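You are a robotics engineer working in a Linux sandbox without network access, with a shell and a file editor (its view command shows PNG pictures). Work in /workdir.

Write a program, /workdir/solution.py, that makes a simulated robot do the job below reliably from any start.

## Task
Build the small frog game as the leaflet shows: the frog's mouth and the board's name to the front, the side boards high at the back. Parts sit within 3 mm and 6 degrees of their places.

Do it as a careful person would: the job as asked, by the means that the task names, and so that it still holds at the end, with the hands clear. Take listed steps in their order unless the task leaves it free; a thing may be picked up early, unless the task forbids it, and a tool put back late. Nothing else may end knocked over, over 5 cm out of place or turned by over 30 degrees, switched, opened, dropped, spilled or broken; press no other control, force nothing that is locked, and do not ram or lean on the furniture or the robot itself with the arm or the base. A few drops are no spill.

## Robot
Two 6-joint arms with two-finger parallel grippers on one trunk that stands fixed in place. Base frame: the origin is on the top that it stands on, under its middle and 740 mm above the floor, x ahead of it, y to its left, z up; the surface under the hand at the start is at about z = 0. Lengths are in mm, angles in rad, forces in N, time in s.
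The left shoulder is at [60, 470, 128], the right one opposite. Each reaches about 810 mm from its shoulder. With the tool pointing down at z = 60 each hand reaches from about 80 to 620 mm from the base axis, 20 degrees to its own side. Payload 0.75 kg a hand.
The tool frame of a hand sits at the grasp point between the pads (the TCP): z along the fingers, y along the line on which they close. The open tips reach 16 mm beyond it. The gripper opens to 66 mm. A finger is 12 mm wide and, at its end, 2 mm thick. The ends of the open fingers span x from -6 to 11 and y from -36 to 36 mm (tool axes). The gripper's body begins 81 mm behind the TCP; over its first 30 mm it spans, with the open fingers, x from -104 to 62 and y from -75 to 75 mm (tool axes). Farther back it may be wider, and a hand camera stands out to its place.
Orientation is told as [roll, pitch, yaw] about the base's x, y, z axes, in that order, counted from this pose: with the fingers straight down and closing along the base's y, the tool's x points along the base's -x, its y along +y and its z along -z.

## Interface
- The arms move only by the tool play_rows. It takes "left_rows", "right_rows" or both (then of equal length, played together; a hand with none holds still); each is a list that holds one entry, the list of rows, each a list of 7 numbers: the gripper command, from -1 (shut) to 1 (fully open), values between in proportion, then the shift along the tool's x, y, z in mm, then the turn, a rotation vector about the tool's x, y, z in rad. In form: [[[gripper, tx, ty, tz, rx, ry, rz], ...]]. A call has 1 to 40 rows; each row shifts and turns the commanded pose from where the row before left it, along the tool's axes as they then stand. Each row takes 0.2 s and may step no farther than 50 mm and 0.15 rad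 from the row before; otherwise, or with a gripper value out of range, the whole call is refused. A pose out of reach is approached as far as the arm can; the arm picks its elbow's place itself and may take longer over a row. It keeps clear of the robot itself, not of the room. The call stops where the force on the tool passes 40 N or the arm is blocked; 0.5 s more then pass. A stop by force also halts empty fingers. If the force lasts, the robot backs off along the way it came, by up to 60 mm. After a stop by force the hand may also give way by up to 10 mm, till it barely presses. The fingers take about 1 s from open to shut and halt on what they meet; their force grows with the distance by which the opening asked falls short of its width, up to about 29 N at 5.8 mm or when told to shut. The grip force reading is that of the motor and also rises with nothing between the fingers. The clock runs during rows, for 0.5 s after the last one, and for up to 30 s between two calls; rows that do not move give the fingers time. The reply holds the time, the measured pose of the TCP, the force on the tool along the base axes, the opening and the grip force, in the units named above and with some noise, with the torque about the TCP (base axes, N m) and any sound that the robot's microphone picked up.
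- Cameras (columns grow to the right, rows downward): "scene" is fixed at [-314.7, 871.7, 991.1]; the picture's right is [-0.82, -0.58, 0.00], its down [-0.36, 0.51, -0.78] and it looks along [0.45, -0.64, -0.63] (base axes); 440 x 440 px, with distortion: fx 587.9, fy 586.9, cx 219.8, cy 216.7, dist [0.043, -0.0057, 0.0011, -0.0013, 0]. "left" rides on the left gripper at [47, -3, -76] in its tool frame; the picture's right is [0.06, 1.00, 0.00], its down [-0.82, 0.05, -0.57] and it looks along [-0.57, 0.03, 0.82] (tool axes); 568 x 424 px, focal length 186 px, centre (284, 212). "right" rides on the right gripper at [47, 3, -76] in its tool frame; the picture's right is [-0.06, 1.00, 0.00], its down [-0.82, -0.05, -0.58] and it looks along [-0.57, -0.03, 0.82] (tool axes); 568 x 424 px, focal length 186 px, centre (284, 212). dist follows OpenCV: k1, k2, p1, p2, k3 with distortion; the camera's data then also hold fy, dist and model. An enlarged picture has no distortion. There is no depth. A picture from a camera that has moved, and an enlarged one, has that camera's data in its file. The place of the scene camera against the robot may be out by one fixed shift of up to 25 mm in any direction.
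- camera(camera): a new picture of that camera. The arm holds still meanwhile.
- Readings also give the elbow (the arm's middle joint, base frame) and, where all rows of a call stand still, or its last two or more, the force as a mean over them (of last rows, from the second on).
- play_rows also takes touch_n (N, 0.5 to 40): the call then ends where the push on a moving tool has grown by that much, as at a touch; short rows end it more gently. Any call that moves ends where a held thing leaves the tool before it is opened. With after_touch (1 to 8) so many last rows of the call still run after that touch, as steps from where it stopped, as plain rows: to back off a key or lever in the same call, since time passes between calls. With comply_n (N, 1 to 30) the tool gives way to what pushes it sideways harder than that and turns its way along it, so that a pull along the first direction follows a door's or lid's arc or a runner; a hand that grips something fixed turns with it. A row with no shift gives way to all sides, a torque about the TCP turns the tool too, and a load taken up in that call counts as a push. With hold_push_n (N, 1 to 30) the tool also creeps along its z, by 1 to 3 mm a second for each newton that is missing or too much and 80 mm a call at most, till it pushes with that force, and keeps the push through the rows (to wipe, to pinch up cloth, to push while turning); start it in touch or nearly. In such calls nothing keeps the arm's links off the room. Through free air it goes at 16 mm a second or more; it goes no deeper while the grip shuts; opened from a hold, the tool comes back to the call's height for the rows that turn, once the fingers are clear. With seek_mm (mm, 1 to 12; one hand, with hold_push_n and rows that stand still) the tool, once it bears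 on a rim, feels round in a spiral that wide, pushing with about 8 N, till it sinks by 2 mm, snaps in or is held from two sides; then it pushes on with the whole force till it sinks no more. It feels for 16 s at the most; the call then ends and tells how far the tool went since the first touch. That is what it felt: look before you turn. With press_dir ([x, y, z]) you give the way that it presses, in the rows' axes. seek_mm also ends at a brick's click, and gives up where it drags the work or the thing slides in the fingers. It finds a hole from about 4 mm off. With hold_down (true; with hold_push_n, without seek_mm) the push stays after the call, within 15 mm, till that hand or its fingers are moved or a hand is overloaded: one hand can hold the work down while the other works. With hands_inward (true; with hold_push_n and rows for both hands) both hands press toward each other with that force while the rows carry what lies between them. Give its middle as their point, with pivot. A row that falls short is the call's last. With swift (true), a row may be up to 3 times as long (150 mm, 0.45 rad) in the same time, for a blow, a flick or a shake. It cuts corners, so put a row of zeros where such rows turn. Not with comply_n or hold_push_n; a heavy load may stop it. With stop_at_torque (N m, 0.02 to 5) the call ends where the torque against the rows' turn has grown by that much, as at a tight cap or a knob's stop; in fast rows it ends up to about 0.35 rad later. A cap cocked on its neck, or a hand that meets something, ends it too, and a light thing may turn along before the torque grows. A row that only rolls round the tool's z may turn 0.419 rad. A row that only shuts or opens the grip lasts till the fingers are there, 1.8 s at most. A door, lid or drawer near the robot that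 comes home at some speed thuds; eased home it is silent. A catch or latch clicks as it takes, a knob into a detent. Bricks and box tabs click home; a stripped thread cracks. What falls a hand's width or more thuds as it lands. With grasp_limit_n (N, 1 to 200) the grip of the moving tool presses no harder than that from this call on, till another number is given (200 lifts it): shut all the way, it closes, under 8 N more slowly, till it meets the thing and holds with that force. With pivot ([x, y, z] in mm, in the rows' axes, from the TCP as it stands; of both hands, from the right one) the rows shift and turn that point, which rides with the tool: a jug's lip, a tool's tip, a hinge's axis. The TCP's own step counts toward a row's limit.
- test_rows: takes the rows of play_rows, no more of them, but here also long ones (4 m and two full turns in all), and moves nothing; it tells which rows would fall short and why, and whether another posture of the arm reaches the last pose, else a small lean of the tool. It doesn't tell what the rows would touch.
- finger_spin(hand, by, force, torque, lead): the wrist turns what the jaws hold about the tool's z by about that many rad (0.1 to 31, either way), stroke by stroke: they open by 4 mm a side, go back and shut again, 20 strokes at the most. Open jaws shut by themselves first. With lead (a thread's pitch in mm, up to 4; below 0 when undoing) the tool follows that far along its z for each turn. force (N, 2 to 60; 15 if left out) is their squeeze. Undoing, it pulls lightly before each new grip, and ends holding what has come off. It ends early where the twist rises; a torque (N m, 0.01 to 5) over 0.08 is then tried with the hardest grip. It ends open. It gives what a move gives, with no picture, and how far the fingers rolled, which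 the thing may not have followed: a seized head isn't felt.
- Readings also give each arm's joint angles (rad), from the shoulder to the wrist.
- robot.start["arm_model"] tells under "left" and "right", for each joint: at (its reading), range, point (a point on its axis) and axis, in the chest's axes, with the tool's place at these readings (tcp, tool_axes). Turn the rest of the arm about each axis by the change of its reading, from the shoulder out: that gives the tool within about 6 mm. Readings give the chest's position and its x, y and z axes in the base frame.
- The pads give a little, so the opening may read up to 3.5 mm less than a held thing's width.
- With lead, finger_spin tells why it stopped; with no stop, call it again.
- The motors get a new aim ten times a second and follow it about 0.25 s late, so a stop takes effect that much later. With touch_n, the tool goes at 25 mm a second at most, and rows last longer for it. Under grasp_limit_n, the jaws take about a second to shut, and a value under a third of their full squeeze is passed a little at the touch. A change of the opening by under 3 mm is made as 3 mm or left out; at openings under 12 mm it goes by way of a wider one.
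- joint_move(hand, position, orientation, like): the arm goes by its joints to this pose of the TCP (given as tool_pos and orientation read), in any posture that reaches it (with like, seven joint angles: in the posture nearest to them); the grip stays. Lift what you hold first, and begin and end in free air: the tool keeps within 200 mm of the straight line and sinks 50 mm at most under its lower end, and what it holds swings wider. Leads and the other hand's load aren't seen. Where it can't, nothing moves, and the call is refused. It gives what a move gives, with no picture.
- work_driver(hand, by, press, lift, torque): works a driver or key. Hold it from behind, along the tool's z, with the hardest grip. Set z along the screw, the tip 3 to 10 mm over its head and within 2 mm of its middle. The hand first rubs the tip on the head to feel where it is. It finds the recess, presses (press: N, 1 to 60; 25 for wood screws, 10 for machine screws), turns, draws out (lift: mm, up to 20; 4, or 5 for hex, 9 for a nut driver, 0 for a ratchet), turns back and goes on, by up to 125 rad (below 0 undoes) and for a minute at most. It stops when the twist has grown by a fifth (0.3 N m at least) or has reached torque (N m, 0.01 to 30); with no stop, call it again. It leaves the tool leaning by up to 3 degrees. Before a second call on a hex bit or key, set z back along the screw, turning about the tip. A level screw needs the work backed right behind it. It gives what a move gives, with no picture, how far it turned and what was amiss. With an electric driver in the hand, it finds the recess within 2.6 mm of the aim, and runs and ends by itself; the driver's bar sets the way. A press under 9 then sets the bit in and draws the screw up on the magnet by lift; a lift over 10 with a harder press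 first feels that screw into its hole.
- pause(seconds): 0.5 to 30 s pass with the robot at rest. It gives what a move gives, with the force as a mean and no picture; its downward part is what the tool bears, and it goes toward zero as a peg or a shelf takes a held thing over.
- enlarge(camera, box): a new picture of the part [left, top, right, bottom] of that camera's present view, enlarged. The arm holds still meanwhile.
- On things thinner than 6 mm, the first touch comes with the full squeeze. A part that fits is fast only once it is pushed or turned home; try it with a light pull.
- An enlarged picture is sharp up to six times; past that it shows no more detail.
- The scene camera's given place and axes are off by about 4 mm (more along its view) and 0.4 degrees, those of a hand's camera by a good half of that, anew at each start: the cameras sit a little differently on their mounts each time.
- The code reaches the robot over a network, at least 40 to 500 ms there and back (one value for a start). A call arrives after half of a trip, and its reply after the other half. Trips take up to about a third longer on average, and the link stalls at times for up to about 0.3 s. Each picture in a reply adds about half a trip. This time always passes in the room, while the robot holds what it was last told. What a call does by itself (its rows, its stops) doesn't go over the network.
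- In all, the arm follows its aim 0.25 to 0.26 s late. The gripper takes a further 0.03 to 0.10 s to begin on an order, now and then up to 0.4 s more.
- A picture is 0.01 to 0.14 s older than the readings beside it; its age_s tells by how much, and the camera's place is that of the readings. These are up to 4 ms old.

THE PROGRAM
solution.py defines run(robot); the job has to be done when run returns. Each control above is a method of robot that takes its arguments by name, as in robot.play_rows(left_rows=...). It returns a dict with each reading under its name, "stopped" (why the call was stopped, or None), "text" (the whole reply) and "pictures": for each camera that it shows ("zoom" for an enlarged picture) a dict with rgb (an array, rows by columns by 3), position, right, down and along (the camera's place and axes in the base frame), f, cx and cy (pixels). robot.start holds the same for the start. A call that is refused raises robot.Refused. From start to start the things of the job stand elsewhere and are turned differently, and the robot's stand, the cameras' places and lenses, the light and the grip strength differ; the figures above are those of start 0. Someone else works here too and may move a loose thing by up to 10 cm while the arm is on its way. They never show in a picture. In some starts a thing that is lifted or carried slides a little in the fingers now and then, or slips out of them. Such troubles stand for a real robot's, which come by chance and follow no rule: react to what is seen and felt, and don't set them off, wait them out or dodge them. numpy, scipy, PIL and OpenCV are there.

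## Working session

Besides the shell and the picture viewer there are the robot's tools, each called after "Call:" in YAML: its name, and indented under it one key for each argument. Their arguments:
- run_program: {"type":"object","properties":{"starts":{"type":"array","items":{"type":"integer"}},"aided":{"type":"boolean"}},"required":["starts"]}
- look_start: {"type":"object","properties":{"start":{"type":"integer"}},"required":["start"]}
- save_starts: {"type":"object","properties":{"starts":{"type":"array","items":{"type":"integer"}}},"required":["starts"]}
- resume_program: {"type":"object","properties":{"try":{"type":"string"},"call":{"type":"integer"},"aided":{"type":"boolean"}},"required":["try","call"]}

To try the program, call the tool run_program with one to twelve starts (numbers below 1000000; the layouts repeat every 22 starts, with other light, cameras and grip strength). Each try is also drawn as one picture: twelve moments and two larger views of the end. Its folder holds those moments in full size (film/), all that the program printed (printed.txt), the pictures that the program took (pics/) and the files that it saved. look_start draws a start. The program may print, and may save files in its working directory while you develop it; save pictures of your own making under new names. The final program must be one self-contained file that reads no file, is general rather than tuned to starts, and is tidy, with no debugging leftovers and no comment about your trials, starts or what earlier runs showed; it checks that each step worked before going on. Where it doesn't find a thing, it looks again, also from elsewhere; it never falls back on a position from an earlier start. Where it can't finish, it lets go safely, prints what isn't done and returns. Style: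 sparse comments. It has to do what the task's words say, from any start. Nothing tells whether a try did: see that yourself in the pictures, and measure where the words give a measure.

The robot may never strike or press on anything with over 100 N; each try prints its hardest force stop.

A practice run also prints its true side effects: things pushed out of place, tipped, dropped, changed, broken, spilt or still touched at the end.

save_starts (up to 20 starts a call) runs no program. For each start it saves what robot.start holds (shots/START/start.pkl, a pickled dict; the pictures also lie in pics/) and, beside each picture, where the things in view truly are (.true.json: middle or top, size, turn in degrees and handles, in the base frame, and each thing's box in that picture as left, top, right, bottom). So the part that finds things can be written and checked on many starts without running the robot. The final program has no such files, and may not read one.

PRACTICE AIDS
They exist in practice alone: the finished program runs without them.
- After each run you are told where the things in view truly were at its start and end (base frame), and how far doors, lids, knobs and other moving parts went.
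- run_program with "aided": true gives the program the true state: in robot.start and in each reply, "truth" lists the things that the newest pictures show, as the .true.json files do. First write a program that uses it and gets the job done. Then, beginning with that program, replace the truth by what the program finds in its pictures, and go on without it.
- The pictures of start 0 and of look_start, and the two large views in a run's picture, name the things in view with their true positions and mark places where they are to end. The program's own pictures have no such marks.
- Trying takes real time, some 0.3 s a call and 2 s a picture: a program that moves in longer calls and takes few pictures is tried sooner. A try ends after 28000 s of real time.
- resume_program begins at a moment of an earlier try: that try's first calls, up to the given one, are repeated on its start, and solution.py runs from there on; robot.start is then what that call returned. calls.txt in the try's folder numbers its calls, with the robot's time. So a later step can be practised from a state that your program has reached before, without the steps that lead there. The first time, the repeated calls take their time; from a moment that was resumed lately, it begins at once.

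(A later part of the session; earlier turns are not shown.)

Call:
run_program:
  starts: [108,109,114,90,91,94,95,97,99,101,104,105]

```text
start 108: the program ran to its end; ended at 1029 s after 491 calls; force stops 0; side effects: none; picture: runs/053_start108/film.png
truly, at the start (base frame, mm): frog game box middle [327.0, 52.0, 44.0], turned 0.0 degrees; grooved corner post middle [446.0, -324.0, 35.0], turned 38.0 degrees; grooved corner post middle [336.0, -489.0, 35.0], turned -87.0 degrees; grooved corner post middle [86.0, -140.0, 35.0], turned 30.0 degrees; grooved corner post middle [432.0, -190.0, 35.0], turned 24.0 degrees; green name board middle [397.0, 349.0, 60.0], turned 4.0 degrees; red side board middle [401.0, 302.0, 40.0], turned 4.0 degrees; red side board middle [404.0, 254.0, 40.0], turned 4.0 degrees; green iron frog middle [230.0, -295.0, 30.0], turned -110.0 degrees; black mill stand middle [344.0, -226.0, 22.0], turned -119.0 degrees; brass paddle wheel middle [330.0, -372.0, 15.0], turned 82.0 degrees; black iron bridge middle [212.0, -141.0, 19.0], turned -136.0 degrees; black iron bridge middle [44.0, -290.0, 19.0], turned -133.0 degrees; frog game leaflet middle [642.0, 32.0, 133.0], turned -89.0 degrees; wooden board holder middle [401.0, 302.0, 10.0], turned -86.0 degrees
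truly, at the end (base frame, mm): frog game box middle [327.0, 52.0, 44.0], turned 0.0 degrees; grooved corner post middle [470.0, -67.0, 105.0], turned -90.0 degrees; grooved corner post middle [185.0, 171.0, 105.0], turned 91.0 degrees; grooved corner post middle [471.0, 169.0, 105.0], turned 0.0 degrees; grooved corner post middle [184.0, -66.0, 105.0], turned -2.0 degrees; green name board middle [329.0, 170.0, 124.0], turned 0.0 degrees; red side board middle [471.0, 50.0, 104.0], turned 90.0 degrees; red side board middle [185.0, 52.0, 104.0], turned 90.0 degrees; green iron frog middle [327.0, 60.0, 100.0], turned 0.0 degrees; black mill stand middle [327.0, -14.0, 92.0], turned 0.0 degrees; brass paddle wheel middle [327.0, -14.0, 103.0], turned 180.0 degrees; black iron bridge middle [418.0, -9.0, 89.0], turned -180.0 degrees; black iron bridge middle [235.0, -8.0, 89.0], turned 179.0 degrees; wooden board holder middle [400.0, 302.0, 10.0], turned -86.0 degrees
the frog game is built

start 109: the program ran to its end; ended at 1057 s after 487 calls; force stops 0; side effects: none; picture: runs/053_start109/film.png
truly, at the start (base frame, mm): frog game box middle [361.0, -49.0, 44.0], turned -91.0 degrees; grooved corner post middle [151.0, -183.0, 35.0], turned -80.0 degrees; grooved corner post middle [227.0, -404.0, 35.0], turned 141.0 degrees; grooved corner post middle [441.0, -340.0, 35.0], turned 179.0 degrees; grooved corner post middle [419.0, -275.0, 35.0], turned 53.0 degrees; green name board middle [389.0, 255.0, 60.0], turned -11.0 degrees; red side board middle [381.0, 208.0, 40.0], turned -11.0 degrees; red side board middle [372.0, 161.0, 40.0], turned -11.0 degrees; green iron frog middle [218.0, -319.0, 30.0], turned 115.0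 degrees; black mill stand middle [314.0, -292.0, 22.0], turned -84.0 degrees; brass paddle wheel middle [327.0, -468.0, 15.0], turned -83.0 degrees; black iron bridge middle [546.0, -425.0, 19.0], turned -142.0 degrees; black iron bridge middle [201.0, -511.0, 19.0], turned 157.0 degrees; wooden board holder middle [381.0, 208.0, 10.0], turned -101.0 degrees; frog game leaflet middle [612.0, -76.0, 133.0], turned -90.0 degrees
truly, at the end (base frame, mm): frog game box middle [361.0, -49.0, 44.0], turned -91.0 degrees; grooved corner post middle [483.0, 90.0, 105.0], turned -91.0 degrees; grooved corner post middle [239.0, -190.0, 105.0], turned -2.0 degrees; grooved corner post middle [247.0, 96.0, 105.0], turned 176.0 degrees; grooved corner post middle [475.0, -195.0, 105.0], turned -92.0 degrees; green name board middle [478.0, -52.0, 124.0], turned -92.0 degrees; red side board middle [356.0, -192.0, 104.0], turned -1.0 degrees; red side board middle [366.0, 93.0, 104.0], turned -1.0 degrees; green iron frog middle [368.0, -50.0, 100.0], turned -91.0 degrees; black mill stand middle [295.0, -48.0, 92.0], turned -91.0 degrees; brass paddle wheel middle [294.0, -48.0, 103.0], turned -91.0 degrees; black iron bridge middle [303.0, 45.0, 89.0], turned -91.0 degrees; black iron bridge middle [298.0, -140.0, 89.0], turned -92.0 degrees; wooden board holder middle [381.0, 208.0, 10.0], turned -101.0 degrees
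the frog game is built

start 114: the program ran to its end; ended at 2056 s after 725 calls; force stops 0; side effects: none; picture: runs/053_start114/film.png
truly, at the start (base frame, mm): frog game box middle [278.0, 29.0, 44.0], turned -176.0 degrees; grooved corner post middle [278.0, -348.0, 35.0], turned -50.0 degrees; grooved corner post middle [366.0, -203.0, 35.0], turned 77.0 degrees; grooved corner post middle [404.0, -451.0, 35.0], turned 139.0 degrees; grooved corner post middle [428.0, -170.0, 35.0], turned 176.0 degrees; green name board middle [391.0, 355.0, 60.0], turned -3.0 degrees; red side board middle [389.0, 307.0, 40.0], turned -3.0 degrees; red side board middle [386.0, 259.0, 40.0], turned -3.0 degrees; green iron frog middle [241.0, -248.0, 30.0], turned -115.0 degrees; black mill stand middle [378.0, -301.0, 22.0], turned -147.0 degrees; brass paddle wheel middle [531.0, -455.0, 15.0], turned -108.0 degrees; black iron bridge middle [275.0, -163.0, 19.0], turned -26.0 degrees; black iron bridge middle [215.0, -444.0, 19.0], turned -21.0 degrees; wooden board holder middle [389.0, 307.0, 10.0], turned -93.0 degrees; frog game leaflet middle [624.0, -29.0, 133.0], turned -79.0 degrees
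truly, at the end (base frame, mm): frog game box middle [278.0, 29.0, 44.0], turned -176.0 degrees; grooved corner post middle [411.0, 157.0, 105.0], turned -177.0 degrees; grooved corner post middle [127.0, 136.0, 105.0], turned -175.0 degrees; grooved corner post middle [144.0, -99.0, 105.0], turned -86.0 degrees; grooved corner post middle [428.0, -78.0, 105.0], turned -82.0 degrees; green name board middle [286.0, -89.0, 124.0], turned -176.0 degrees; red side board middle [136.0, 18.0, 104.0], turned -86.0 degrees; red side board middle [419.0, 39.0, 104.0], turned -86.0 degrees; green iron frog middle [278.0, 20.0, 100.0], turned -176.0 degrees; black mill stand middle [273.0, 94.0, 92.0], turned 4.0 degrees; brass paddle wheel middle [272.0, 95.0, 103.0], turned 4.0 degrees; black iron bridge middle [365.0, 95.0, 89.0], turned 4.0 degrees; black iron bridge middle [182.0, 82.0, 89.0], turned -176.0 degrees; wooden board holder middle [389.0, 306.0, 10.0], turned -93.0 degrees
not found: bridge
the post won't go in
the frog game is built

start 90: the program ran to its end; ended at 1440 s after 604 calls; force stops 0; side effects: none; picture: runs/053_start90/film.png
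truly, at the start (base frame, mm): frog game box middle [347.0, 50.0, 44.0], turned -91.0 degrees; grooved corner post middle [451.0, -190.0, 35.0], turned -124.0 degrees; grooved corner post middle [107.0, -227.0, 35.0], turned 47.0 degrees; grooved corner post middle [295.0, -276.0, 35.0], turned 41.0 degrees; grooved corner post middle [451.0, -267.0, 35.0], turned 22.0 degrees; green name board middle [299.0, 413.0, 60.0], turned -15.0 degrees; red side board middle [287.0, 366.0, 40.0], turned -15.0 degrees; red side board middle [275.0, 320.0, 40.0], turned -15.0 degrees; green iron frog middle [292.0, -178.0, 30.0], turned -77.0 degrees; black mill stand middle [334.0, -423.0, 22.0], turned 5.0 degrees; brass paddle wheel middle [172.0, -361.0, 15.0], turned 105.0 degrees; black iron bridge middle [386.0, -309.0, 19.0], turned -142.0 degrees; black iron bridge middle [142.0, -66.0, 19.0], turned 114.0 degrees; wooden board holder middle [287.0, 366.0, 10.0], turned -105.0 degrees; frog game leaflet middle [652.0, 120.0, 133.0], turned -87.0 degrees
truly, at the end (base frame, mm): frog game box middle [347.0, 50.0, 44.0], turned -91.0 degrees; grooved corner post middle [228.0, -92.0, 105.0], turned 87.0 degrees; grooved corner post middle [464.0, -95.0, 105.0], turned 89.0 degrees; grooved corner post middle [230.0, 194.0, 105.0], turned 179.0 degrees; grooved corner post middle [467.0, 192.0, 105.0], turned 4.0 degrees; green name board middle [465.0, 49.0, 124.0], turned -91.0 degrees; red side board middle [347.0, -93.0, 104.0], turned 0.0 degrees; red side board middle [347.0, 192.0, 104.0], turned -1.0 degrees; green iron frog middle [356.0, 50.0, 100.0], turned -90.0 degrees; black mill stand middle [282.0, 50.0, 92.0], turned 89.0 degrees; brass paddle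 wheel middle [281.0, 51.0, 103.0], turned -91.0 degrees; black iron bridge middle [289.0, 143.0, 89.0], turned 90.0 degrees; black iron bridge middle [287.0, -42.0, 89.0], turned -91.0 degrees; wooden board holder middle [287.0, 367.0, 10.0], turned -104.0 degrees
not found: bridge
the frog game is built

start 91: the program ran to its end; ended at 1370 s after 643 calls; force stops 0; side effects: none; picture: runs/053_start91/film.png
truly, at the start (base frame, mm): frog game box middle [273.0, 43.0, 44.0], turned -85.0 degrees; grooved corner post middle [197.0, -290.0, 35.0], turned -144.0 degrees; grooved corner post middle [263.0, -316.0, 35.0], turned -144.0 degrees; grooved corner post middle [320.0, -393.0, 35.0], turned 98.0 degrees; grooved corner post middle [374.0, -258.0, 35.0], turned -175.0 degrees; green name board middle [235.0, 356.0, 60.0], turned 0.0 degrees; red side board middle [234.0, 308.0, 40.0], turned 0.0 degrees; red side board middle [234.0, 260.0, 40.0], turned 0.0 degrees; green iron frog middle [59.0, -122.0, 30.0], turned -65.0 degrees; black mill stand middle [1.0, -284.0, 22.0], turned -51.0 degrees; brass paddle wheel middle [248.0, -453.0, 15.0], turned -160.0 degrees; black iron bridge middle [174.0, -384.0, 19.0], turned -12.0 degrees; black iron bridge middle [212.0, -225.0, 19.0], turned 178.0 degrees; frog game leaflet middle [556.0, 7.0, 133.0], turned -92.0 degrees; wooden board holder middle [234.0, 308.0, 10.0], turned -90.0 degrees
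truly, at the end (base frame, mm): frog game box middle [273.0, 43.0, 44.0], turned -85.0 degrees; grooved corner post middle [167.0, -110.0, 105.0], turned -177.0 degrees; grooved corner post middle [379.0, 195.0, 105.0], turned 97.0 degrees; grooved corner post middle [403.0, -89.0, 105.0], turned -84.0 degrees; grooved corner post middle [143.0, 175.0, 105.0], turned -176.0 degrees; green name board middle [391.0, 52.0, 124.0], turned -85.0 degrees; red side board middle [261.0, 184.0, 104.0], turned 5.0 degrees; red side board middle [285.0, -100.0, 104.0], turned 5.0 degrees; green iron frog middle [281.0, 43.0, 100.0], turned -85.0 degrees; black mill stand middle [208.0, 37.0, 92.0], turned 95.0 degrees; brass paddle wheel middle [208.0, 38.0, 103.0], turned 95.0 degrees; black iron bridge middle [221.0, -54.0, 89.0], turned -85.0 degrees; black iron bridge middle [206.0, 129.0, 89.0], turned -85.0 degrees; wooden board holder middle [234.0, 313.0, 10.0], turned -90.0 degrees
the side board has moved
no way to bring the side board to its seat
the side board has moved
no way to bring the side board to its seat
no way to bring the side board to its seat
no way to bring the side board to its seat
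no way to bring the side board to its seat
no way to bring the side board to its seat
no way to bring the side board to its seat
no way to bring the side board to its seat
the frog game is built

start 94: the program ran to its end; ended at 1548 s after 757 calls; force stops 0; side effects: none; picture: runs/053_start94/film.png
truly, at the start (base frame, mm): frog game box middle [265.0, -6.0, 44.0], turned 17.0 degrees; grooved corner post middle [396.0, -237.0, 35.0], turned -148.0 degrees; grooved corner post middle [449.0, -216.0, 35.0], turned 76.0 degrees; grooved corner post middle [508.0, -219.0, 35.0], turned 49.0 degrees; grooved corner post middle [456.0, -283.0, 35.0], turned -76.0 degrees; green name board middle [335.0, 354.0, 60.0], turned 8.0 degrees; red side board middle [341.0, 307.0, 40.0], turned 8.0 degrees; red side board middle [348.0, 259.0, 40.0], turned 8.0 degrees; green iron frog middle [244.0, -264.0, 30.0], turned -86.0 degrees; black mill stand middle [318.0, -245.0, 22.0], turned -90.0 degrees; brass paddle wheel middle [140.0, -281.0, 15.0], turned 76.0 degrees; black iron bridge middle [348.0, -458.0, 19.0], turned -132.0 degrees; black iron bridge middle [517.0, -352.0, 19.0], turned -167.0 degrees; frog game leaflet middle [605.0, 47.0, 133.0], turned -82.0 degrees; wooden board holder middle [341.0, 307.0, 10.0], turned -82.0 degrees
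truly, at the end (base frame, mm): frog game box middle [264.0, -6.0, 44.0], turned 17.0 degrees; grooved corner post middle [367.0, 148.0, 105.0], turned -163.0 degrees; grooved corner post middle [435.0, -78.0, 105.0], turned -163.0 degrees; grooved corner post middle [93.0, 66.0, 105.0], turned -166.0 degrees; grooved corner post middle [162.0, -160.0, 105.0], turned 20.0 degrees; green name board middle [231.0, 107.0, 124.0], turned 17.0 degrees; red side board middle [127.0, -47.0, 104.0], turned 107.0 degrees; red side board middle [400.0, 36.0, 104.0], turned 107.0 degrees; green iron frog middle [262.0, 2.0, 100.0], turned 18.0 degrees; black mill stand middle [284.0, -69.0, 92.0], turned -163.0 degrees; brass paddle wheel middle [283.0, -69.0, 103.0], turned -163.0 degrees; black iron bridge middle [370.0, -36.0, 89.0], turned 17.0 degrees; black iron bridge middle [194.0, -90.0, 89.0], turned -164.0 degrees; wooden board holder middle [341.0, 307.0, 10.0], turned -82.0 degrees
the frog won't go in
the post won't go in
the side board doesn't sit right
the side board won't go in
the side board won't go in
the side board doesn't sit right
the frog game is built

start 95: the program ran to its end; ended at 1143 s after 554 calls; force stops 0; side effects: none; picture: runs/053_start95/film.png
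truly, at the start (base frame, mm): frog game box middle [353.0, 24.0, 44.0], turned -87.0 degrees; grooved corner post middle [451.0, -320.0, 35.0], turned 170.0 degrees; grooved corner post middle [345.0, -472.0, 35.0], turned -29.0 degrees; grooved corner post middle [381.0, -360.0, 35.0], turned -52.0 degrees; grooved corner post middle [363.0, -237.0, 35.0], turned 117.0 degrees; green name board middle [277.0, 363.0, 60.0], turned 7.0 degrees; red side board middle [283.0, 315.0, 40.0], turned 7.0 degrees; red side board middle [289.0, 268.0, 40.0], turned 7.0 degrees; green iron frog middle [238.0, -202.0, 30.0], turned 147.0 degrees; black mill stand middle [269.0, -336.0, 22.0], turned -31.0 degrees; brass paddle wheel middle [597.0, -335.0, 15.0], turned 2.0 degrees; black iron bridge middle [437.0, -230.0, 19.0], turned 155.0 degrees; black iron bridge middle [67.0, -239.0, 19.0], turned 115.0 degrees; wooden board holder middle [283.0, 315.0, 10.0], turned -83.0 degrees
truly, at the end (base frame, mm): frog game box middle [353.0, 25.0, 44.0], turned -87.0 degrees; grooved corner post middle [242.0, -123.0, 105.0], turned 94.0 degrees; grooved corner post middle [478.0, -112.0, 105.0], turned -177.0 degrees; grooved corner post middle [228.0, 162.0, 105.0], turned 93.0 degrees; grooved corner post middle [464.0, 173.0, 105.0], turned -84.0 degrees; green name board middle [471.0, 30.0, 124.0], turned -87.0 degrees; red side board middle [345.0, 168.0, 104.0], turned 2.0 degrees; red side board middle [361.0, -118.0, 104.0], turned 3.0 degrees; green iron frog middle [361.0, 25.0, 100.0], turned -88.0 degrees; black mill stand middle [288.0, 22.0, 92.0], turned 93.0 degrees; brass paddle wheel middle [287.0, 22.0, 103.0], turned 93.0 degrees; black iron bridge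 middle [289.0, 114.0, 89.0], turned 93.0 degrees; black iron bridge middle [298.0, -71.0, 89.0], turned 93.0 degrees; wooden board holder middle [283.0, 315.0, 10.0], turned -83.0 degrees
the frog game is built

start 97: the program ran to its end; ended at 955 s after 477 calls; force stops 0; side effects: none; picture: runs/053_start97/film.png
truly, at the start (base frame, mm): frog game box middle [358.0, -19.0, 44.0], turned -92.0 degrees; grooved corner post middle [506.0, -255.0, 35.0], turned 160.0 degrees; grooved corner post middle [220.0, -390.0, 35.0], turned 109.0 degrees; grooved corner post middle [473.0, -460.0, 35.0], turned -27.0 degrees; grooved corner post middle [363.0, -224.0, 35.0], turned 123.0 degrees; green name board middle [373.0, 344.0, 60.0], turned -27.0 degrees; red side board middle [351.0, 302.0, 40.0], turned -27.0 degrees; red side board middle [328.0, 259.0, 40.0], turned -27.0 degrees; green iron frog middle [276.0, -283.0, 30.0], turned 101.0 degrees; black mill stand middle [123.0, -103.0, 22.0], turned 60.0 degrees; brass paddle wheel middle [427.0, -282.0, 15.0], turned 84.0 degrees; black iron bridge middle [530.0, -347.0, 19.0], turned 175.0 degrees; black iron bridge middle [388.0, -367.0, 19.0], turned -35.0 degrees; wooden board holder middle [351.0, 302.0, 10.0], turned -117.0 degrees
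truly, at the end (base frame, mm): frog game box middle [358.0, -19.0, 44.0], turned -92.0 degrees; grooved corner post middle [473.0, -165.0, 105.0], turned -92.0 degrees; grooved corner post middle [236.0, -159.0, 105.0], turned 91.0 degrees; grooved corner post middle [480.0, 120.0, 105.0], turned 179.0 degrees; grooved corner post middle [245.0, 127.0, 105.0], turned 87.0 degrees; green name board middle [477.0, -23.0, 124.0], turned -92.0 degrees; red side board middle [354.0, -161.0, 104.0], turned -2.0 degrees; red side board middle [363.0, 122.0, 104.0], turned -2.0 degrees; green iron frog middle [367.0, -20.0, 100.0], turned -92.0 degrees; black mill stand middle [293.0, -18.0, 92.0], turned -92.0 degrees; brass paddle wheel middle [292.0, -17.0, 103.0], turned 88.0 degrees; black iron bridge middle [296.0, -109.0, 89.0], turned -93.0 degrees; black iron bridge middle [300.0, 74.0, 89.0], turned -91.0 degrees; wooden board holder middle [351.0, 303.0, 10.0], turned -117.0 degrees
the frog game is built

start 99: the program ran to its end; ended at 1212 s after 505 calls; force stops 0; side effects: none; picture: runs/053_start99/film.png
truly, at the start (base frame, mm): frog game box middle [350.0, 27.0, 44.0], turned -89.0 degrees; grooved corner post middle [383.0, -247.0, 35.0], turned -81.0 degrees; grooved corner post middle [448.0, -182.0, 35.0], turned -114.0 degrees; grooved corner post middle [473.0, -317.0, 35.0], turned 30.0 degrees; grooved corner post middle [118.0, -315.0, 35.0], turned -145.0 degrees; green name board middle [296.0, 353.0, 60.0], turned -3.0 degrees; red side board middle [294.0, 305.0, 40.0], turned -3.0 degrees; red side board middle [292.0, 257.0, 40.0], turned -3.0 degrees; green iron frog middle [238.0, -201.0, 30.0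], turned -112.0 degrees; black mill stand middle [591.0, -359.0, 22.0], turned 60.0 degrees; brass paddle wheel middle [88.0, -252.0, 15.0], turned -167.0 degrees; black iron bridge middle [312.0, -419.0, 19.0], turned 25.0 degrees; black iron bridge middle [255.0, -336.0, 19.0], turned -158.0 degrees; wooden board holder middle [294.0, 305.0, 10.0], turned -93.0 degrees; frog game leaflet middle [619.0, 65.0, 133.0], turned -94.0 degrees
truly, at the end (base frame, mm): frog game box middle [295.0, 62.0, 44.0], turned -85.0 degrees; grooved corner post middle [166.0, 195.0, 105.0], turned -84.0 degrees; grooved corner post middle [424.0, -71.0, 105.0], turned -173.0 degrees; grooved corner post middle [401.0, 213.0, 105.0], turned -84.0 degrees; grooved corner post middle [189.0, -90.0, 105.0], turned -176.0 degrees; green name board middle [412.0, 71.0, 124.0], turned -86.0 degrees; red side board middle [284.0, 204.0, 104.0], turned 4.0 degrees; red side board middle [292.0, 258.0, 40.0], turned -2.0 degrees; green iron frog middle [303.0, 62.0, 100.0], turned -85.0 degrees; black mill stand middle [230.0, 56.0, 92.0], turned 95.0 degrees; brass paddle wheel middle [230.0, 54.0, 103.0], turned -86.0 degrees; black iron bridge middle [228.0, 149.0, 89.0], turned -85.0 degrees; black iron bridge middle [243.0, -35.0, 89.0], turned -85.0 degrees; wooden board holder middle [294.0, 306.0, 10.0], turned -92.0 degrees
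the frog has shifted in the hand
the right arm fell short
the box isn't where it was
the frog has shifted in the hand
no way to bring the side board to its seat
no way to bring the side board to its seat
no way to bring the side board to its seat
no way to bring the side board to its seat
no way to bring the side board to its seat
no way to bring the side board to its seat
no way to bring the side board to its seat
no way to bring the side board to its seat
no way to bring the side board to its seat
no way to bring the side board to its seat
not in place: 1 x side board

start 101: the program ran to its end; ended at 992 s after 474 calls; force stops 0; side effects: none; picture: runs/053_start101/film.png
truly, at the start (base frame, mm): frog game box middle [355.0, 12.0, 44.0], turned -92.0 degrees; grooved corner post middle [228.0, -310.0, 35.0], turned -127.0 degrees; grooved corner post middle [444.0, -277.0, 35.0], turned 171.0 degrees; grooved corner post middle [426.0, -185.0, 35.0], turned 110.0 degrees; grooved corner post middle [472.0, -357.0, 35.0], turned 38.0 degrees; green name board middle [365.0, 352.0, 60.0], turned -9.0 degrees; red side board middle [358.0, 305.0, 40.0], turned -9.0 degrees; red side board middle [350.0, 257.0, 40.0], turned -9.0 degrees; green iron frog middle [175.0, -220.0, 30.0], turned 74.0 degrees; black mill stand middle [316.0, -227.0, 22.0], turned -74.0 degrees; brass paddle wheel middle [552.0, -400.0, 15.0], turned -65.0 degrees; black iron bridge middle [105.0, 16.0, 19.0], turned -80.0 degrees; black iron bridge middle [235.0, -413.0, 19.0], turned -107.0 degrees; wooden board holder middle [358.0, 305.0, 10.0], turned -99.0 degrees; frog game leaflet middle [619.0, -37.0, 133.0], turned -89.0 degrees
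truly, at the end (base frame, mm): frog game box middle [355.0, 11.0, 44.0], turned -92.0 degrees; grooved corner post middle [242.0, 158.0, 105.0], turned 0.0 degrees; grooved corner post middle [469.0, -136.0, 105.0], turned -2.0 degrees; grooved corner post middle [233.0, -128.0, 105.0], turned -3.0 degrees; grooved corner post middle [478.0, 151.0, 105.0], turned 87.0 degrees; green name board middle [473.0, 7.0, 124.0], turned -92.0 degrees; red side board middle [352.0, -132.0, 104.0], turned -2.0 degrees; red side board middle [360.0, 155.0, 104.0], turned -2.0 degrees; green iron frog middle [363.0, 10.0, 100.0], turned -92.0 degrees; black mill stand middle [290.0, 13.0, 92.0], turned -92.0 degrees; brass paddle wheel middle [289.0, 13.0, 103.0], turned 88.0 degrees; black iron bridge middle [298.0, 105.0, 89.0], turned -92.0 degrees; black iron bridge middle [292.0, -78.0, 89.0], turned 88.0 degrees; wooden board holder middle [358.0, 309.0, 10.0], turned -99.0 degrees
the frog game is built

start 104: the program ran to its end; ended at 1001 s after 474 calls; force stops 0; side effects: none; picture: runs/053_start104/film.png
truly, at the start (base frame, mm): frog game box middle [306.0, 82.0, 44.0], turned -5.0 degrees; grooved corner post middle [123.0, -127.0, 35.0], turned 104.0 degrees; grooved corner post middle [547.0, -264.0, 35.0], turned -164.0 degrees; grooved corner post middle [559.0, -203.0, 35.0], turned 133.0 degrees; green name board middle [350.0, 393.0, 60.0], turned -19.0 degrees; red side board middle [334.0, 347.0, 40.0], turned -19.0 degrees; red side board middle [319.0, 302.0, 40.0], turned -19.0 degrees; green iron frog middle [257.0, -134.0, 30.0], turned -171.0 degrees; black mill stand middle [395.0, -171.0, 22.0], turned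 -156.0 degrees; brass paddle wheel middle [389.0, -263.0, 15.0], turned 38.0 degrees; black iron bridge middle [320.0, -347.0, 19.0], turned 83.0 degrees; frog game leaflet middle [605.0, 65.0, 133.0], turned -90.0 degrees; wooden board holder middle [334.0, 347.0, 10.0], turned -109.0 degrees
truly, at the end (base frame, mm): frog game box middle [306.0, 82.0, 44.0], turned -5.0 degrees; grooved corner post middle [458.0, 187.0, 105.0], turned 85.0 degrees; grooved corner post middle [174.0, 212.0, 105.0], turned -94.0 degrees; grooved corner post middle [438.0, -48.0, 105.0], turned 176.0 degrees; grooved corner post middle [153.0, -23.0, 105.0], turned -93.0 degrees; green name board middle [317.0, 200.0, 124.0], turned -5.0 degrees; red side board middle [448.0, 71.0, 104.0], turned 85.0 degrees; red side board middle [164.0, 95.0, 104.0], turned 85.0 degrees; green iron frog middle [307.0, 91.0, 100.0], turned -5.0 degrees; black mill stand middle [300.0, 17.0, 92.0], turned -5.0 degrees; brass paddle wheel middle [301.0, 16.0, 103.0], turned 175.0 degrees; black iron bridge middle [210.0, 30.0, 89.0], turned -5.0 degrees; black iron bridge middle [393.0, 14.0, 89.0], turned 174.0 degrees
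the frog has shifted in the hand
the frog game is built

start 105: the program ran to its end; ended at 1159 s after 549 calls; force stops 0; side effects: none; picture: runs/053_start105/film.png
truly, at the start (base frame, mm): frog game box middle [327.0, 29.0, 44.0], turned -172.0 degrees; grooved corner post middle [293.0, -449.0, 35.0], turned -138.0 degrees; grooved corner post middle [365.0, -211.0, 35.0], turned 17.0 degrees; grooved corner post middle [247.0, -163.0, 35.0], turned 159.0 degrees; grooved corner post middle [226.0, -309.0, 35.0], turned 135.0 degrees; green name board middle [345.0, 360.0, 60.0], turned -1.0 degrees; red side board middle [345.0, 312.0, 40.0], turned -1.0 degrees; red side board middle [344.0, 264.0, 40.0], turned -1.0 degrees; green iron frog middle [220.0, -239.0, 30.0], turned -1.0 degrees; black mill stand middle [349.0, -365.0, 22.0], turned 171.0 degrees; brass paddle wheel middle [369.0, -460.0, 15.0], turned -53.0 degrees; black iron bridge middle [502.0, -415.0, 19.0], turned -13.0 degrees; black iron bridge middle [114.0, -207.0, 19.0], turned -60.0 degrees; frog game leaflet middle [639.0, 51.0, 133.0], turned -89.0 degrees; wooden board holder middle [345.0, 312.0, 10.0], turned -91.0 degrees
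truly, at the end (base frame, mm): frog game box middle [327.0, 29.0, 44.0], turned -172.0 degrees; grooved corner post middle [484.0, -69.0, 105.0], turned 8.0 degrees; grooved corner post middle [452.0, 165.0, 105.0], turned 8.0 degrees; grooved corner post middle [201.0, -108.0, 105.0], turned -82.0 degrees; grooved corner post middle [169.0, 126.0, 105.0], turned 9.0 degrees; green name board middle [343.0, -88.0, 124.0], turned -172.0 degrees; red side board middle [185.0, 8.0, 104.0], turned -82.0 degrees; red side board middle [468.0, 47.0, 104.0], turned -82.0 degrees; green iron frog middle [327.0, 21.0, 100.0], turned -172.0 degrees; black mill stand middle [317.0, 94.0, 92.0], turned -172.0 degrees; brass paddle wheel middle [318.0, 95.0, 103.0], turned 8.0 degrees; black iron bridge middle [228.0, 76.0, 89.0], turned -172.0 degrees; black iron bridge middle [410.0, 101.0, 89.0], turned -171.0 degrees; wooden board holder middle [345.0, 308.0, 10.0], turned -91.0 degrees
the frog game is built
```

```bash
cd /workdir; cmp solution.py /tmp/final_v2.py && echo same; cat dev/check.py; ls runs/053_start99 runs/053_start99/film; ls runs/053_start99/pics | wc -l; cat runs/053_start99/printed.txt
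```

```text
same
"""check.py RUN... : deviations of the true end poses (END line of aided logs), or of pasted 'truly, at the end' lines on stdin."""
import sys,re,glob,numpy as np
S={'frog':[(0,7,100,0,360)],'stand':[(0,-65,92,0,180)],'wheel':[(0,-65,103,0,180)],'bridge':[(x,-60,89,0,180) for x in (92,-92)],
   'post':[(x,y,105,0,90) for x in (143,-143) for y in (118,-118)],'name':[(0,118,124,0,360)],'side':[(x,0,104,90,360) for x in (143,-143)]}
def check(ts):
    b=next(t for t in ts if 'game box' in t[0]); a=np.radians(b[2]); R=np.array([[np.cos(a),np.sin(a)],[-np.sin(a),np.cos(a)]]); out=[]; n=0
    for name,c,yaw,tilt in ts:
        k=next((k for k in S if (' '+k) in name and 'game' not in name and 'holder' not in name),None)
        if not k: continue
        n+=1; p=np.r_[R@(np.array(c[:2])-b[1][:2]),c[2]]; s=min(S[k],key=lambda s:np.linalg.norm(p-s[:3]))
        d=np.linalg.norm(p-s[:3]); dy=(yaw-b[2]-s[3]+s[4]/2)%s[4]-s[4]/2
        out.append((k,d,dy,tilt))
    worst=max(out,key=lambda o:o[1]); wy=max(out,key=lambda o:abs(o[2])); wt=max(out,key=lambda o:o[3])
    return f'{n} parts; worst shift {worst[0]} {worst[1]:.1f}; yaw {wy[0]} {wy[2]:.0f}; tilt {wt[0]} {wt[3]} | '+' '.join(f'{k[:2]}{d:.1f}' for k,d,_,_ in out)
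if sys.argv[1:]:
    for r in sorted(f for a in sys.argv[1:] for f in glob.glob(f'/workdir/runs/{a}*/log.txt')):
        l=[x for x in open(r) if ' END ' in x][0]; print(r.split('/')[-2],check(eval(l.split(' END ')[1])))
else:
    for l in sys.stdin:
        ts=[(n.strip(),eval(c),float(y),0) for n,c,y in re.findall(r'([a-z ]+) middle (\[.*?\]), turned (-?[\d.]+)',l)]
        if ts: print(check(ts))
runs/053_start99:
calls.txt
film
film.png
pics
printed.txt
solution.py

runs/053_start99/film:
00_0s.png
01_37s.png
02_76s.png
03_137s.png
04_209s.png
05_272s.png
06_391s.png
07_484s.png
08_684s.png
09_942s.png
10_1046s.png
11_1212s.png
316
the frog has shifted in the hand
the right arm fell short
the box isn't where it was
the frog has shifted in the hand
no way to bring the side board to its seat
no way to bring the side board to its seat
no way to bring the side board to its seat
no way to bring the side board to its seat
no way to bring the side board to its seat
no way to bring the side board to its seat
no way to bring the side board to its seat
no way to bring the side board to its seat
no way to bring the side board to its seat
no way to bring the side board to its seat
not in place: 1 x side board
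```

View /workdir/runs/053_start99/film.png

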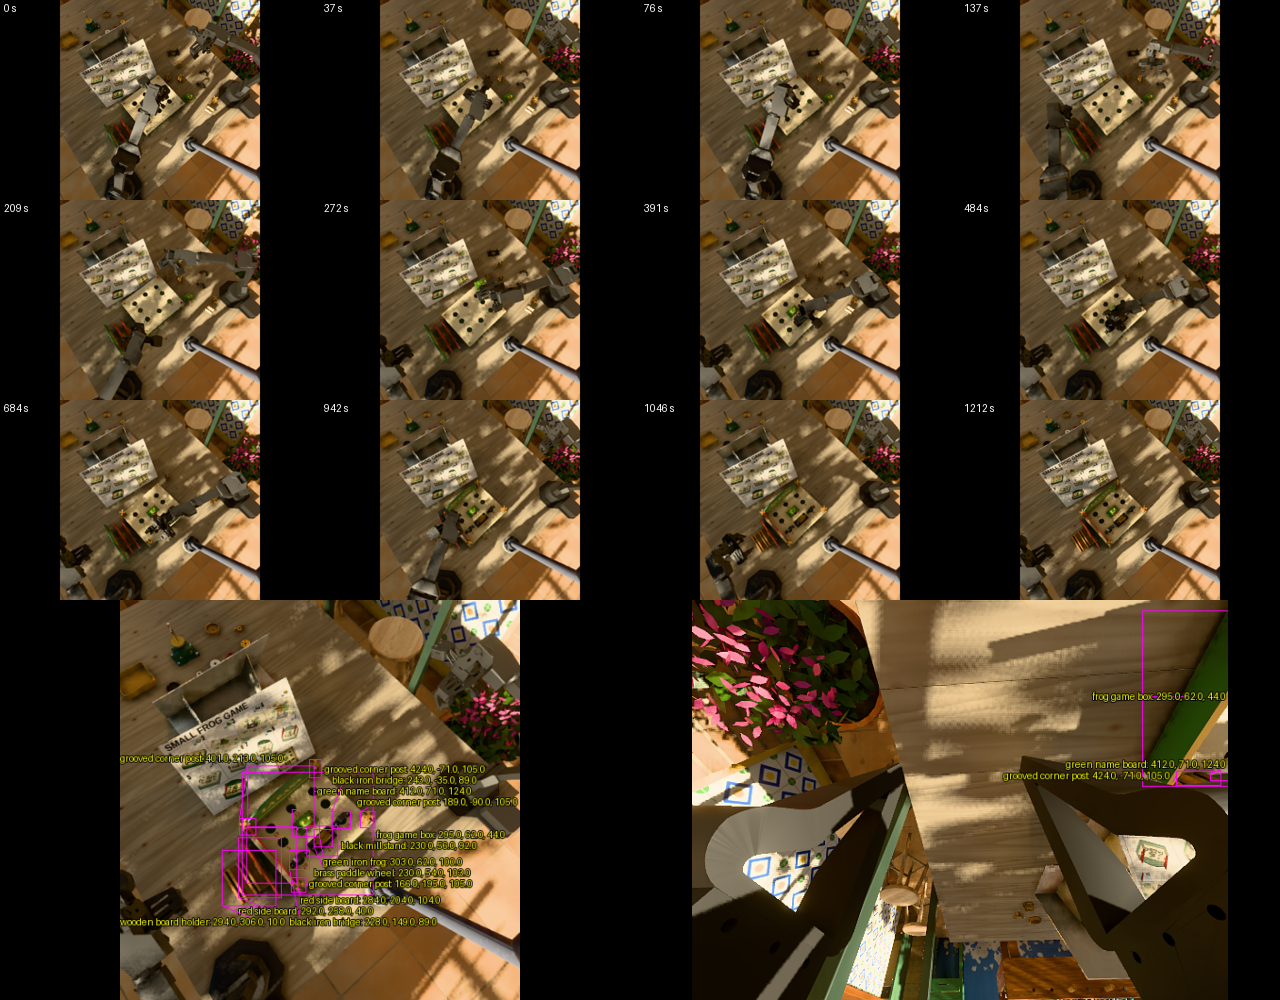

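```bash
cd /workdir; cat src/f_plan.py
```

```text
# ---------------------------------------------------------------- planning

APPROACH, HOVER = 70.0, 30.0
AIM = turn(-7 * DEG * EY) @ EZ
WAY_COST = np.array([1.0, 1.0, 1.0, 0.5, 0.5, 0.35])
LOOKS = np.array([turn(EZ * a) @ turn(EY * tilt * DEG) @ turn(EZ * (roll - a)) @ DOWN
                  for tilt, n in ((0, 1), (14, 6), (28, 12), (42, 18), (56, 24), (68, 24))
                  for a in np.arange(n) * 2 * np.pi / n for roll in np.arange(16) * np.pi / 8])


class Thing:
    """Something in the room; it may ride on a carrier, which is an arm or the box."""

    def __init__(self, kind, T=None, carrier=None):
        self.kind, self.seat, self.grasp = kind, None, None
        self.put(T, carrier)

    def put(self, T, carrier=None):
        self.carrier = carrier
        self.local = T if carrier is None else inverse(carrier.T) @ T

    @property
    def T(self):
        return self.local if self.carrier is None else self.carrier.T @ self.local

    @property
    def width(self):
        return self.grasp.width

    @property
    def fallen(self):
        return lean_of(self.T) > 0.3 and not isinstance(self.carrier, Arm)

    @property
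    def grasps(self):
        return self.kind.rescues(self.T) if self.fallen else self.kind.grasps

    def moved(self, off):
        """Its pose after this small step about its middle."""
        middle = pose(p=self.kind.shape.middle)
        return self.T @ middle @ step(off) @ inverse(middle)

    @property
    def hold(self):
        return Route(0, self.carrier, Grasp(inverse(self.local), self.width, self.grasp.opening, firm=self.grasp.firm))


class Route:
    """An arm's grasp and the pose that it takes the part to: a seat, a stop on the way, or the taker's hand."""

    def __init__(self, cost, arm, grasp, goal=None, seat=None, taker=None):
        self.cost, self.arm, self.grasp, self.goal, self.seat, self.taker = cost, arm, grasp, goal, seat, taker


def cheapest(routes):
    return min((r for r in routes if r and r.cost < np.inf), key=lambda r: r.cost, default=None)


def on_tips(rest, grasp):
    """A part's resting pose, raised if the fingers that hold it would reach lower than it."""
    return shifted(rest, max(2 - apply(rest @ grasp.T, hand(FULL_OPEN).corners)[:, 2].min(), 0) * EZ)


class Planner:
    """Knows where things are, and finds grasps, stops on the way, viewpoints and free paths."""

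    def __init__(self, robot):
        self.arms = [Arm(robot, "left"), Arm(robot, "right")]
        self.box = Calibration(self.arms)
        self.fixed = [(POLE, np.eye(4))] + [(FOOT, flat(*arm.shoulder[:2])) for arm in self.arms]
        self.body = Room(self.fixed)
        self.things = [Thing(kind) for kind, seats in STEPS for _ in seats] + [Thing(BOX, self.box.T, self.box)]
        self.unseen, self.failures = [], []

    def partner(self, arm):
        return self.arms[arm is self.arms[0]]

    def nearest(self, point):
        return min(self.arms, key=lambda arm: np.linalg.norm(point - arm.shoulder))

    def load(self, arm):
        return next((t for t in self.things if t.carrier is arm), None)

    def known(self, *skip):
        return [t for t in self.things if t.local is not None and t not in skip]

    def loose(self):
        return [t for t in self.known() if t.kind.tint and t.seat is None]

    def room(self, *skip, extra=()):
        sides = [(BEYOND, flat(0, y)) for y in (0, -1780)]
        return Room([*self.fixed, *sides, *((t.kind.bulk, t.T) for t in self.known(*skip)), *self.unseen, *extra])

    @staticmethod
    def clearance(arm, room, T, width, cargo=None):
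        """cargo: a shape and its pose in the tool's frame."""
        (gripper, _), (_, fore), (_, upper) = arm.bodies(T, width)
        least = room.clearance(LINK, fore, room.clearance(gripper, T))
        least = min(least, LINK.distance(apply(inverse(upper) @ T, gripper.skin)).min() - 10, arm.leeway(T, gripper))
        if cargo:
            shape, C = cargo[0], T @ cargo[1]
            own = LINK.distance(apply(inverse(upper) @ C, shape.skin)).min()
            least = min(own, room.clearance(shape, C, least))
        return least

    def strain(self, arm, room, T, opening, rise, strict=True):
        """How awkward it is to come to the tool pose T, and to rise from it; infinite if it can't be done."""
        if T[2, 2] > -0.6:
            return np.inf
        poses = [T, shifted(T, rise * EZ), backed(T, APPROACH), backed(T, APPROACH / 2)]
        slack = min(arm.slack(P) for P in poses[:3])
        if slack < (0.17 if strict else 0.03):
            return np.inf
        least = 30
        for P in poses:
            least = min(least, self.clearance(arm, room, P, opening))
            if least < (3 if strict else 0.5):
                return np.inf
        grazing = max((T @ arm.mount)[2, 2] + 0.7, 0)
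        cramped = 50 - self.body.clearance(hand(FULL_OPEN), T, 50, table=False)
        failed = sum(each is arm and near(T, F, 20, 0.2) for each, F in self.failures)
        return (8 * max(0.5 - slack, 0) + 0.15 * max(12 - least, 0) + 6 * (1 + T[2, 2]) + 8 * grazing
                + 0.1 * cramped + 6 * failed)

    def holds(self, grasps, T, room, rise, strict, release=False):
        """The arms that can hold a part at T by one of these grasps."""
        routes = [Route(g.cost + self.strain(arm, room, T @ g.T, g.width + 12 if release else g.opening, rise, strict),
                        arm, g, T) for arm in self.arms for g in grasps]
        return sorted((r for r in routes if r.cost < np.inf), key=lambda r: r.cost)

    def onward(self, part, seats, holds, strict=True):
        """The best way on from one of these holds: to a seat, else to where another grasp can take over."""
        kind, room = part.kind, self.room(part)
        goals = [(self.box.T @ seat @ flat(0, 0, 0, 2 * np.pi * k / kind.turns), seat)
                 for seat in seats for k in range(kind.turns)]
        rise = kind.depth + HOVER
        routes = [Route(h.cost + self.strain(h.arm, room, goal @ h.grasp.T, h.grasp.width + 12, rise, strict),
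                        h.arm, h.grasp, goal, seat) for h in holds if h.grasp.firm for goal, seat in goals]
        best = cheapest(routes)
        if not holds or best and best.cost < 16:
            return best
        firm = [g for g in kind.grasps if g.firm]
        takers = sorted((r for goal, _ in goals for r in self.holds(firm, goal, room, rise, strict, True)),
                        key=lambda r: r.cost)
        if kind in BOARDS:
            best = cheapest([best, self.handover(part, room, holds, takers, strict)])
            if best or strict or not takers:
                return best
            return self.handover(part, room, holds, [Route(g.cost, self.partner(takers[0].arm), g) for g in firm], strict)
        return cheapest([best, self.stopover(self.stops(part, room), room, holds, takers, strict)])

    def best_move(self, parts, seats):
        """One of these parts and its route to one of these seats, the seat farthest from the parts first."""
        held = {t: [t.hold] for t in parts if t.carrier in self.arms}
        shoulder = self.nearest(np.mean([t.T[:3, 3] for t in parts], axis=0)).shoulder
        for strict in (False,) if held else (True, False):
            holds = held or {t: self.holds(t.kind.grasps, t.T, self.room(t), 30, strict) for t in parts}
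            for seat in sorted(seats, key=lambda seat: -np.linalg.norm((self.box.T @ seat)[:3, 3] - shoulder)):
                moves = [(route, t) for t in holds if (route := self.onward(t, [seat], holds[t], strict))]
                if moves:
                    return min(moves, key=lambda move: move[0].cost)
        return None

    def next_move(self, kind, seats):
        """The route and the part to move next: one of this kind, or else one that is in its way."""
        loose = self.loose()
        held = [t for t in loose if t.carrier in self.arms]
        parts = [t for t in held or loose if t.kind is kind]
        ready = [t for t in parts if not t.fallen]
        if move := ready and self.best_move(ready, seats):
            return move
        for part in held or [t for t in parts if t.fallen]:
            if route := self.aside(part):
                return route, part
        pairs = [(part, other) for part in parts for other in loose if other is not part and not held]
        for part, other in sorted(pairs, key=lambda p: np.linalg.norm((p[0].T - p[1].T)[:3, 3]))[:4]:
            counts = [len(self.holds(part.grasps, part.T, self.room(part, t), 30, False)) for t in (other, None)]
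            if counts[0] > counts[1] and (route := self.aside(other)):
                return route, other
        return None

    def aside(self, part):
        """A route that stands a part up in a roomy place, or first lays it so that it can be stood up."""
        if part.kind in BOARDS:
            return None
        room, held, grasps = self.room(part), part.carrier in self.arms, part.grasps
        holds = [part.hold] if held else self.holds(grasps, part.T, room, 30, False)
        best = [g for g in grasps if not part.fallen or g.cost < min(other.cost for other in grasps) + 3]
        routes = []
        for h in [h for h in holds if held or h.grasp in best][:4]:
            stops = self.stops(part, room, 40, on_tips(part.kind.laid(h.grasp.T[:3, 2], SET_TILT), h.grasp))
            routes += [Route(h.cost + self.strain(h.arm, room, T @ h.grasp.T, h.grasp.width + 12, HOVER, False),
                             h.arm, h.grasp, T)
                       for poses in itertools.islice(stops, 200) for T in poses
                       if held or part.fallen or not near(T, part.T, 100, np.pi)]
        if (route := cheapest(routes)) or not part.fallen:
            return route
        holds = sorted((Route(h.cost - h.grasp.cost, h.arm, h.grasp) for h in holds), key=lambda h: h.cost)
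        takers = [Route(g.cost, arm, g) for g in best for arm in self.arms]
        return self.stopover(self.stops(part, room, 40, part.kind.laid(-part.T[2, :3])), room, holds[:3], takers, False)

    def stops(self, part, room, gap=8, rest=np.eye(4)):
        """Free poses on the box's top and on the table where the part can rest, those between the arms first."""
        base, box, upright = part.kind.bulk.corners[part.kind.bulk.corners[:, 2] < 0.1], self.box.T, lean_of(rest) < 0.01
        turns = part.kind.turns if upright else 1
        spots = [apply(box, (x, y, 0)) for x in np.arange(-138, 139, 23) for y in np.arange(-112, 113, 22.4) if upright]
        spots += [np.array([x, y, 0.0]) for x in range(90, 500, 50) for y in range(-400, 401, 50)]
        for spot in sorted(spots, key=lambda p: np.hypot(0.3 * (p[0] - 170), p[1])):
            for yaw in np.arange(12 // turns) * np.pi / 6:
                T = flat(*spot, yaw) @ rest
                feet = apply(inverse(box) @ T, base)[:, :2]
                if spot[2] and ((np.abs(feet) > (152, 127)).any()
                                or np.linalg.norm(feet[:, None] - HOLES, axis=2).min() < 21):
                    continue
                if room.clearance(part.kind.bulk, shifted(T, 9 * EZ), gap + 1, table=False) > gap:
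                    yield [T @ flat(0, 0, 0, 2 * np.pi * k / turns) for k in range(turns)]

    def stopover(self, stops, room, holds, takers, strict):
        routes = []
        for poses in itertools.islice(stops, 400 if holds and takers else 0):
            bring = cheapest(Route(h.cost + self.strain(h.arm, room, T @ h.grasp.T, h.grasp.width + 12, HOVER, strict),
                                   h.arm, h.grasp, T) for h in holds[:8] for T in poses)
            if bring:
                bring.cost += 10 + min(t.cost + self.strain(t.arm, room, T @ t.grasp.T, t.grasp.opening, 30, strict)
                                       for t in takers[:16] for T in poses)
            if bring and bring.cost < np.inf:
                routes.append(bring)
                if len(routes) > 12:
                    break
        return cheapest(routes)

    def handover(self, part, room, holds, takers, strict):
        places = [flat(x, y, z, s * yaw * DEG) @ pose(turn(EY * pitch)) for z in (200, 240) for x in (200, 260, 320)
                  for y in (-60, 0, 60) for yaw in (90, 60, 120) for s in (1, -1)
                  for pitch in ((0, 0.4, -0.4) if part.carrier in self.arms else (0,))]
        places = [T for T in places if room.clearance(part.kind.bulk, T) > 25]
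        pairs = [(h, t) for h in holds for t in takers if h.arm is not t.arm]
        routes = []

        @functools.cache
        def strains(route):
            return np.array([self.strain(route.arm, room, T @ route.grasp.T, 30, 0, strict) for T in places])

        for h, t in sorted(pairs, key=lambda p: p[0].cost + p[1].cost):
            apart = min(Room([(hand(30), backed(h.grasp.T, a))]).clearance(hand(30), backed(t.grasp.T, b), table=False)
                        for a, b in ((0, 0), (0, APPROACH), (APPROACH, 0)))
            if apart < (25 if strict else 13):
                continue
            for T, cost in zip(places, strains(h) + strains(t) + max(25 - apart, 0)):
                if cost < np.inf and self.clearance(
                        t.arm, Room(h.arm.bodies(T @ h.grasp.T, 30)), T @ t.grasp.T, 30) > min(apart - 1, 18):
                    routes.append(Route(10 + h.cost + t.cost + cost, h.arm, h.grasp, T, taker=t))
            if len(routes) > 20:
                break
        return cheapest(routes)

    def viewpoint(self, arm, target, distance, wish, subject=None):
        """A free tool pose whose camera has the target in plain sight ahead; wish gives each orientation's cost."""
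        partner = self.partner(arm)
        room = self.room(extra=partner.bodies())
        blockers = [(t.kind.bulk, t.T) for t in self.known(subject)] + partner.bodies()[1:]
        now, choices = arm.q, []
        for R, scale in itertools.product(LOOKS, (1, 1.25)):
            T = pose(R, target - R @ (arm.mount[:3, 3] + AIM * distance * scale))
            slack = arm.slack(T)
            if slack > 0.12:
                effort = np.abs(joints(arm.shoulder, T) - now) @ WAY_COST
                choices.append((wish(R) + 0.1 * effort + scale + max(0.4 - slack, 0), T))
        for _, T in sorted(choices, key=lambda c: c[0]):
            eye = apply(T, arm.mount[:3, 3])
            if not any(shape.hides(apply(inverse(W), [target]), apply(inverse(W), eye), 0)[0] for shape, W in blockers):
                if self.clearance(arm, room, T, FULL_OPEN) > 28:
                    return T
        return None

    def path(self, arm, goal):
        """Tool poses along straight lines in joint space, round the obstacles by way of raised poses."""
        load, shoulder = self.load(arm), arm.shoulder
        cargo = load and (load.kind.bulk, load.local)
        width = max(arm.width, arm.opening)
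        room = self.room(load, extra=self.partner(arm).bodies())
        ends = [arm.T, goal]
        leeway = [self.clearance(arm, room, T, width, cargo) - 1.5 for T in ends]
        nodes = [joints(shoulder, T) for T in ends]
        for T in ends:
            inward = unit((shoulder - T[:3, 3]) * (1, 1, 0))
            for up, pull in itertools.product((0, 40, 90, 150, 220), (0, 70, 160, -90)):
                q = joints(shoulder, shifted(T, up * EZ + pull * inward))
                nodes += [np.clip(q, JOINT_LOW + 0.1, JOINT_HIGH - 0.1)] if up or pull else []
        nodes += [np.array([swing, lift, 1.5, 0, 1.6, roll]) for swing in np.linspace(nodes[0][0], nodes[1][0], 3)
                  for lift in (-0.45, 0) for roll in np.linspace(nodes[0][5], nodes[1][5], 3)]
        nodes = np.array(nodes)

        def stretch(i, j, pace):
            change = nodes[j] - nodes[i]
            length = np.linalg.norm(np.diff([forward(shoulder, nodes[i] + change * t)[:3, 3]
                                             for t in (0, 0.5, 1)], axis=0), axis=1).sum()
            n = int(max(length / pace, np.abs(change).max() * 290 / pace)) + 1
            return [forward(shoulder, nodes[i] + change * t) for t in eased(n)]

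        def free(T, wish):
            margin = min(wish, *(gap + wish / 72 * np.linalg.norm(T[:3, 3] - end[:3, 3]) for gap, end in zip(leeway, ends)))
            return self.clearance(arm, room, T, width, cargo) > margin

        for wish in (28, 18, 11, 6)[not load:]:
            cost = np.abs(nodes[:, None] - nodes) @ WAY_COST + 0.25
            cost[:, [i for i in range(2, len(nodes)) if not free(forward(shoulder, nodes[i]), wish)]] = 0
            passed = set()
            for _ in range(150):
                before = dijkstra(cost, indices=0, return_predecessors=True)[1]
                if before[1] < 0:
                    break
                legs = [(before[1], 1)]
                while legs[0][0]:
                    legs.insert(0, (before[legs[0][0]], legs[0][0]))
                for leg in legs:
                    if leg not in passed and not all(free(T, wish) for T in stretch(*leg, wish)):
                        cost[leg] = 0
                        break
                    passed.add(leg)
                else:
                    return [T for leg in legs for T in stretch(*leg, 24 if load else 32)]
        raise Unreachable(f"no free way for the {arm.side} arm")
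```

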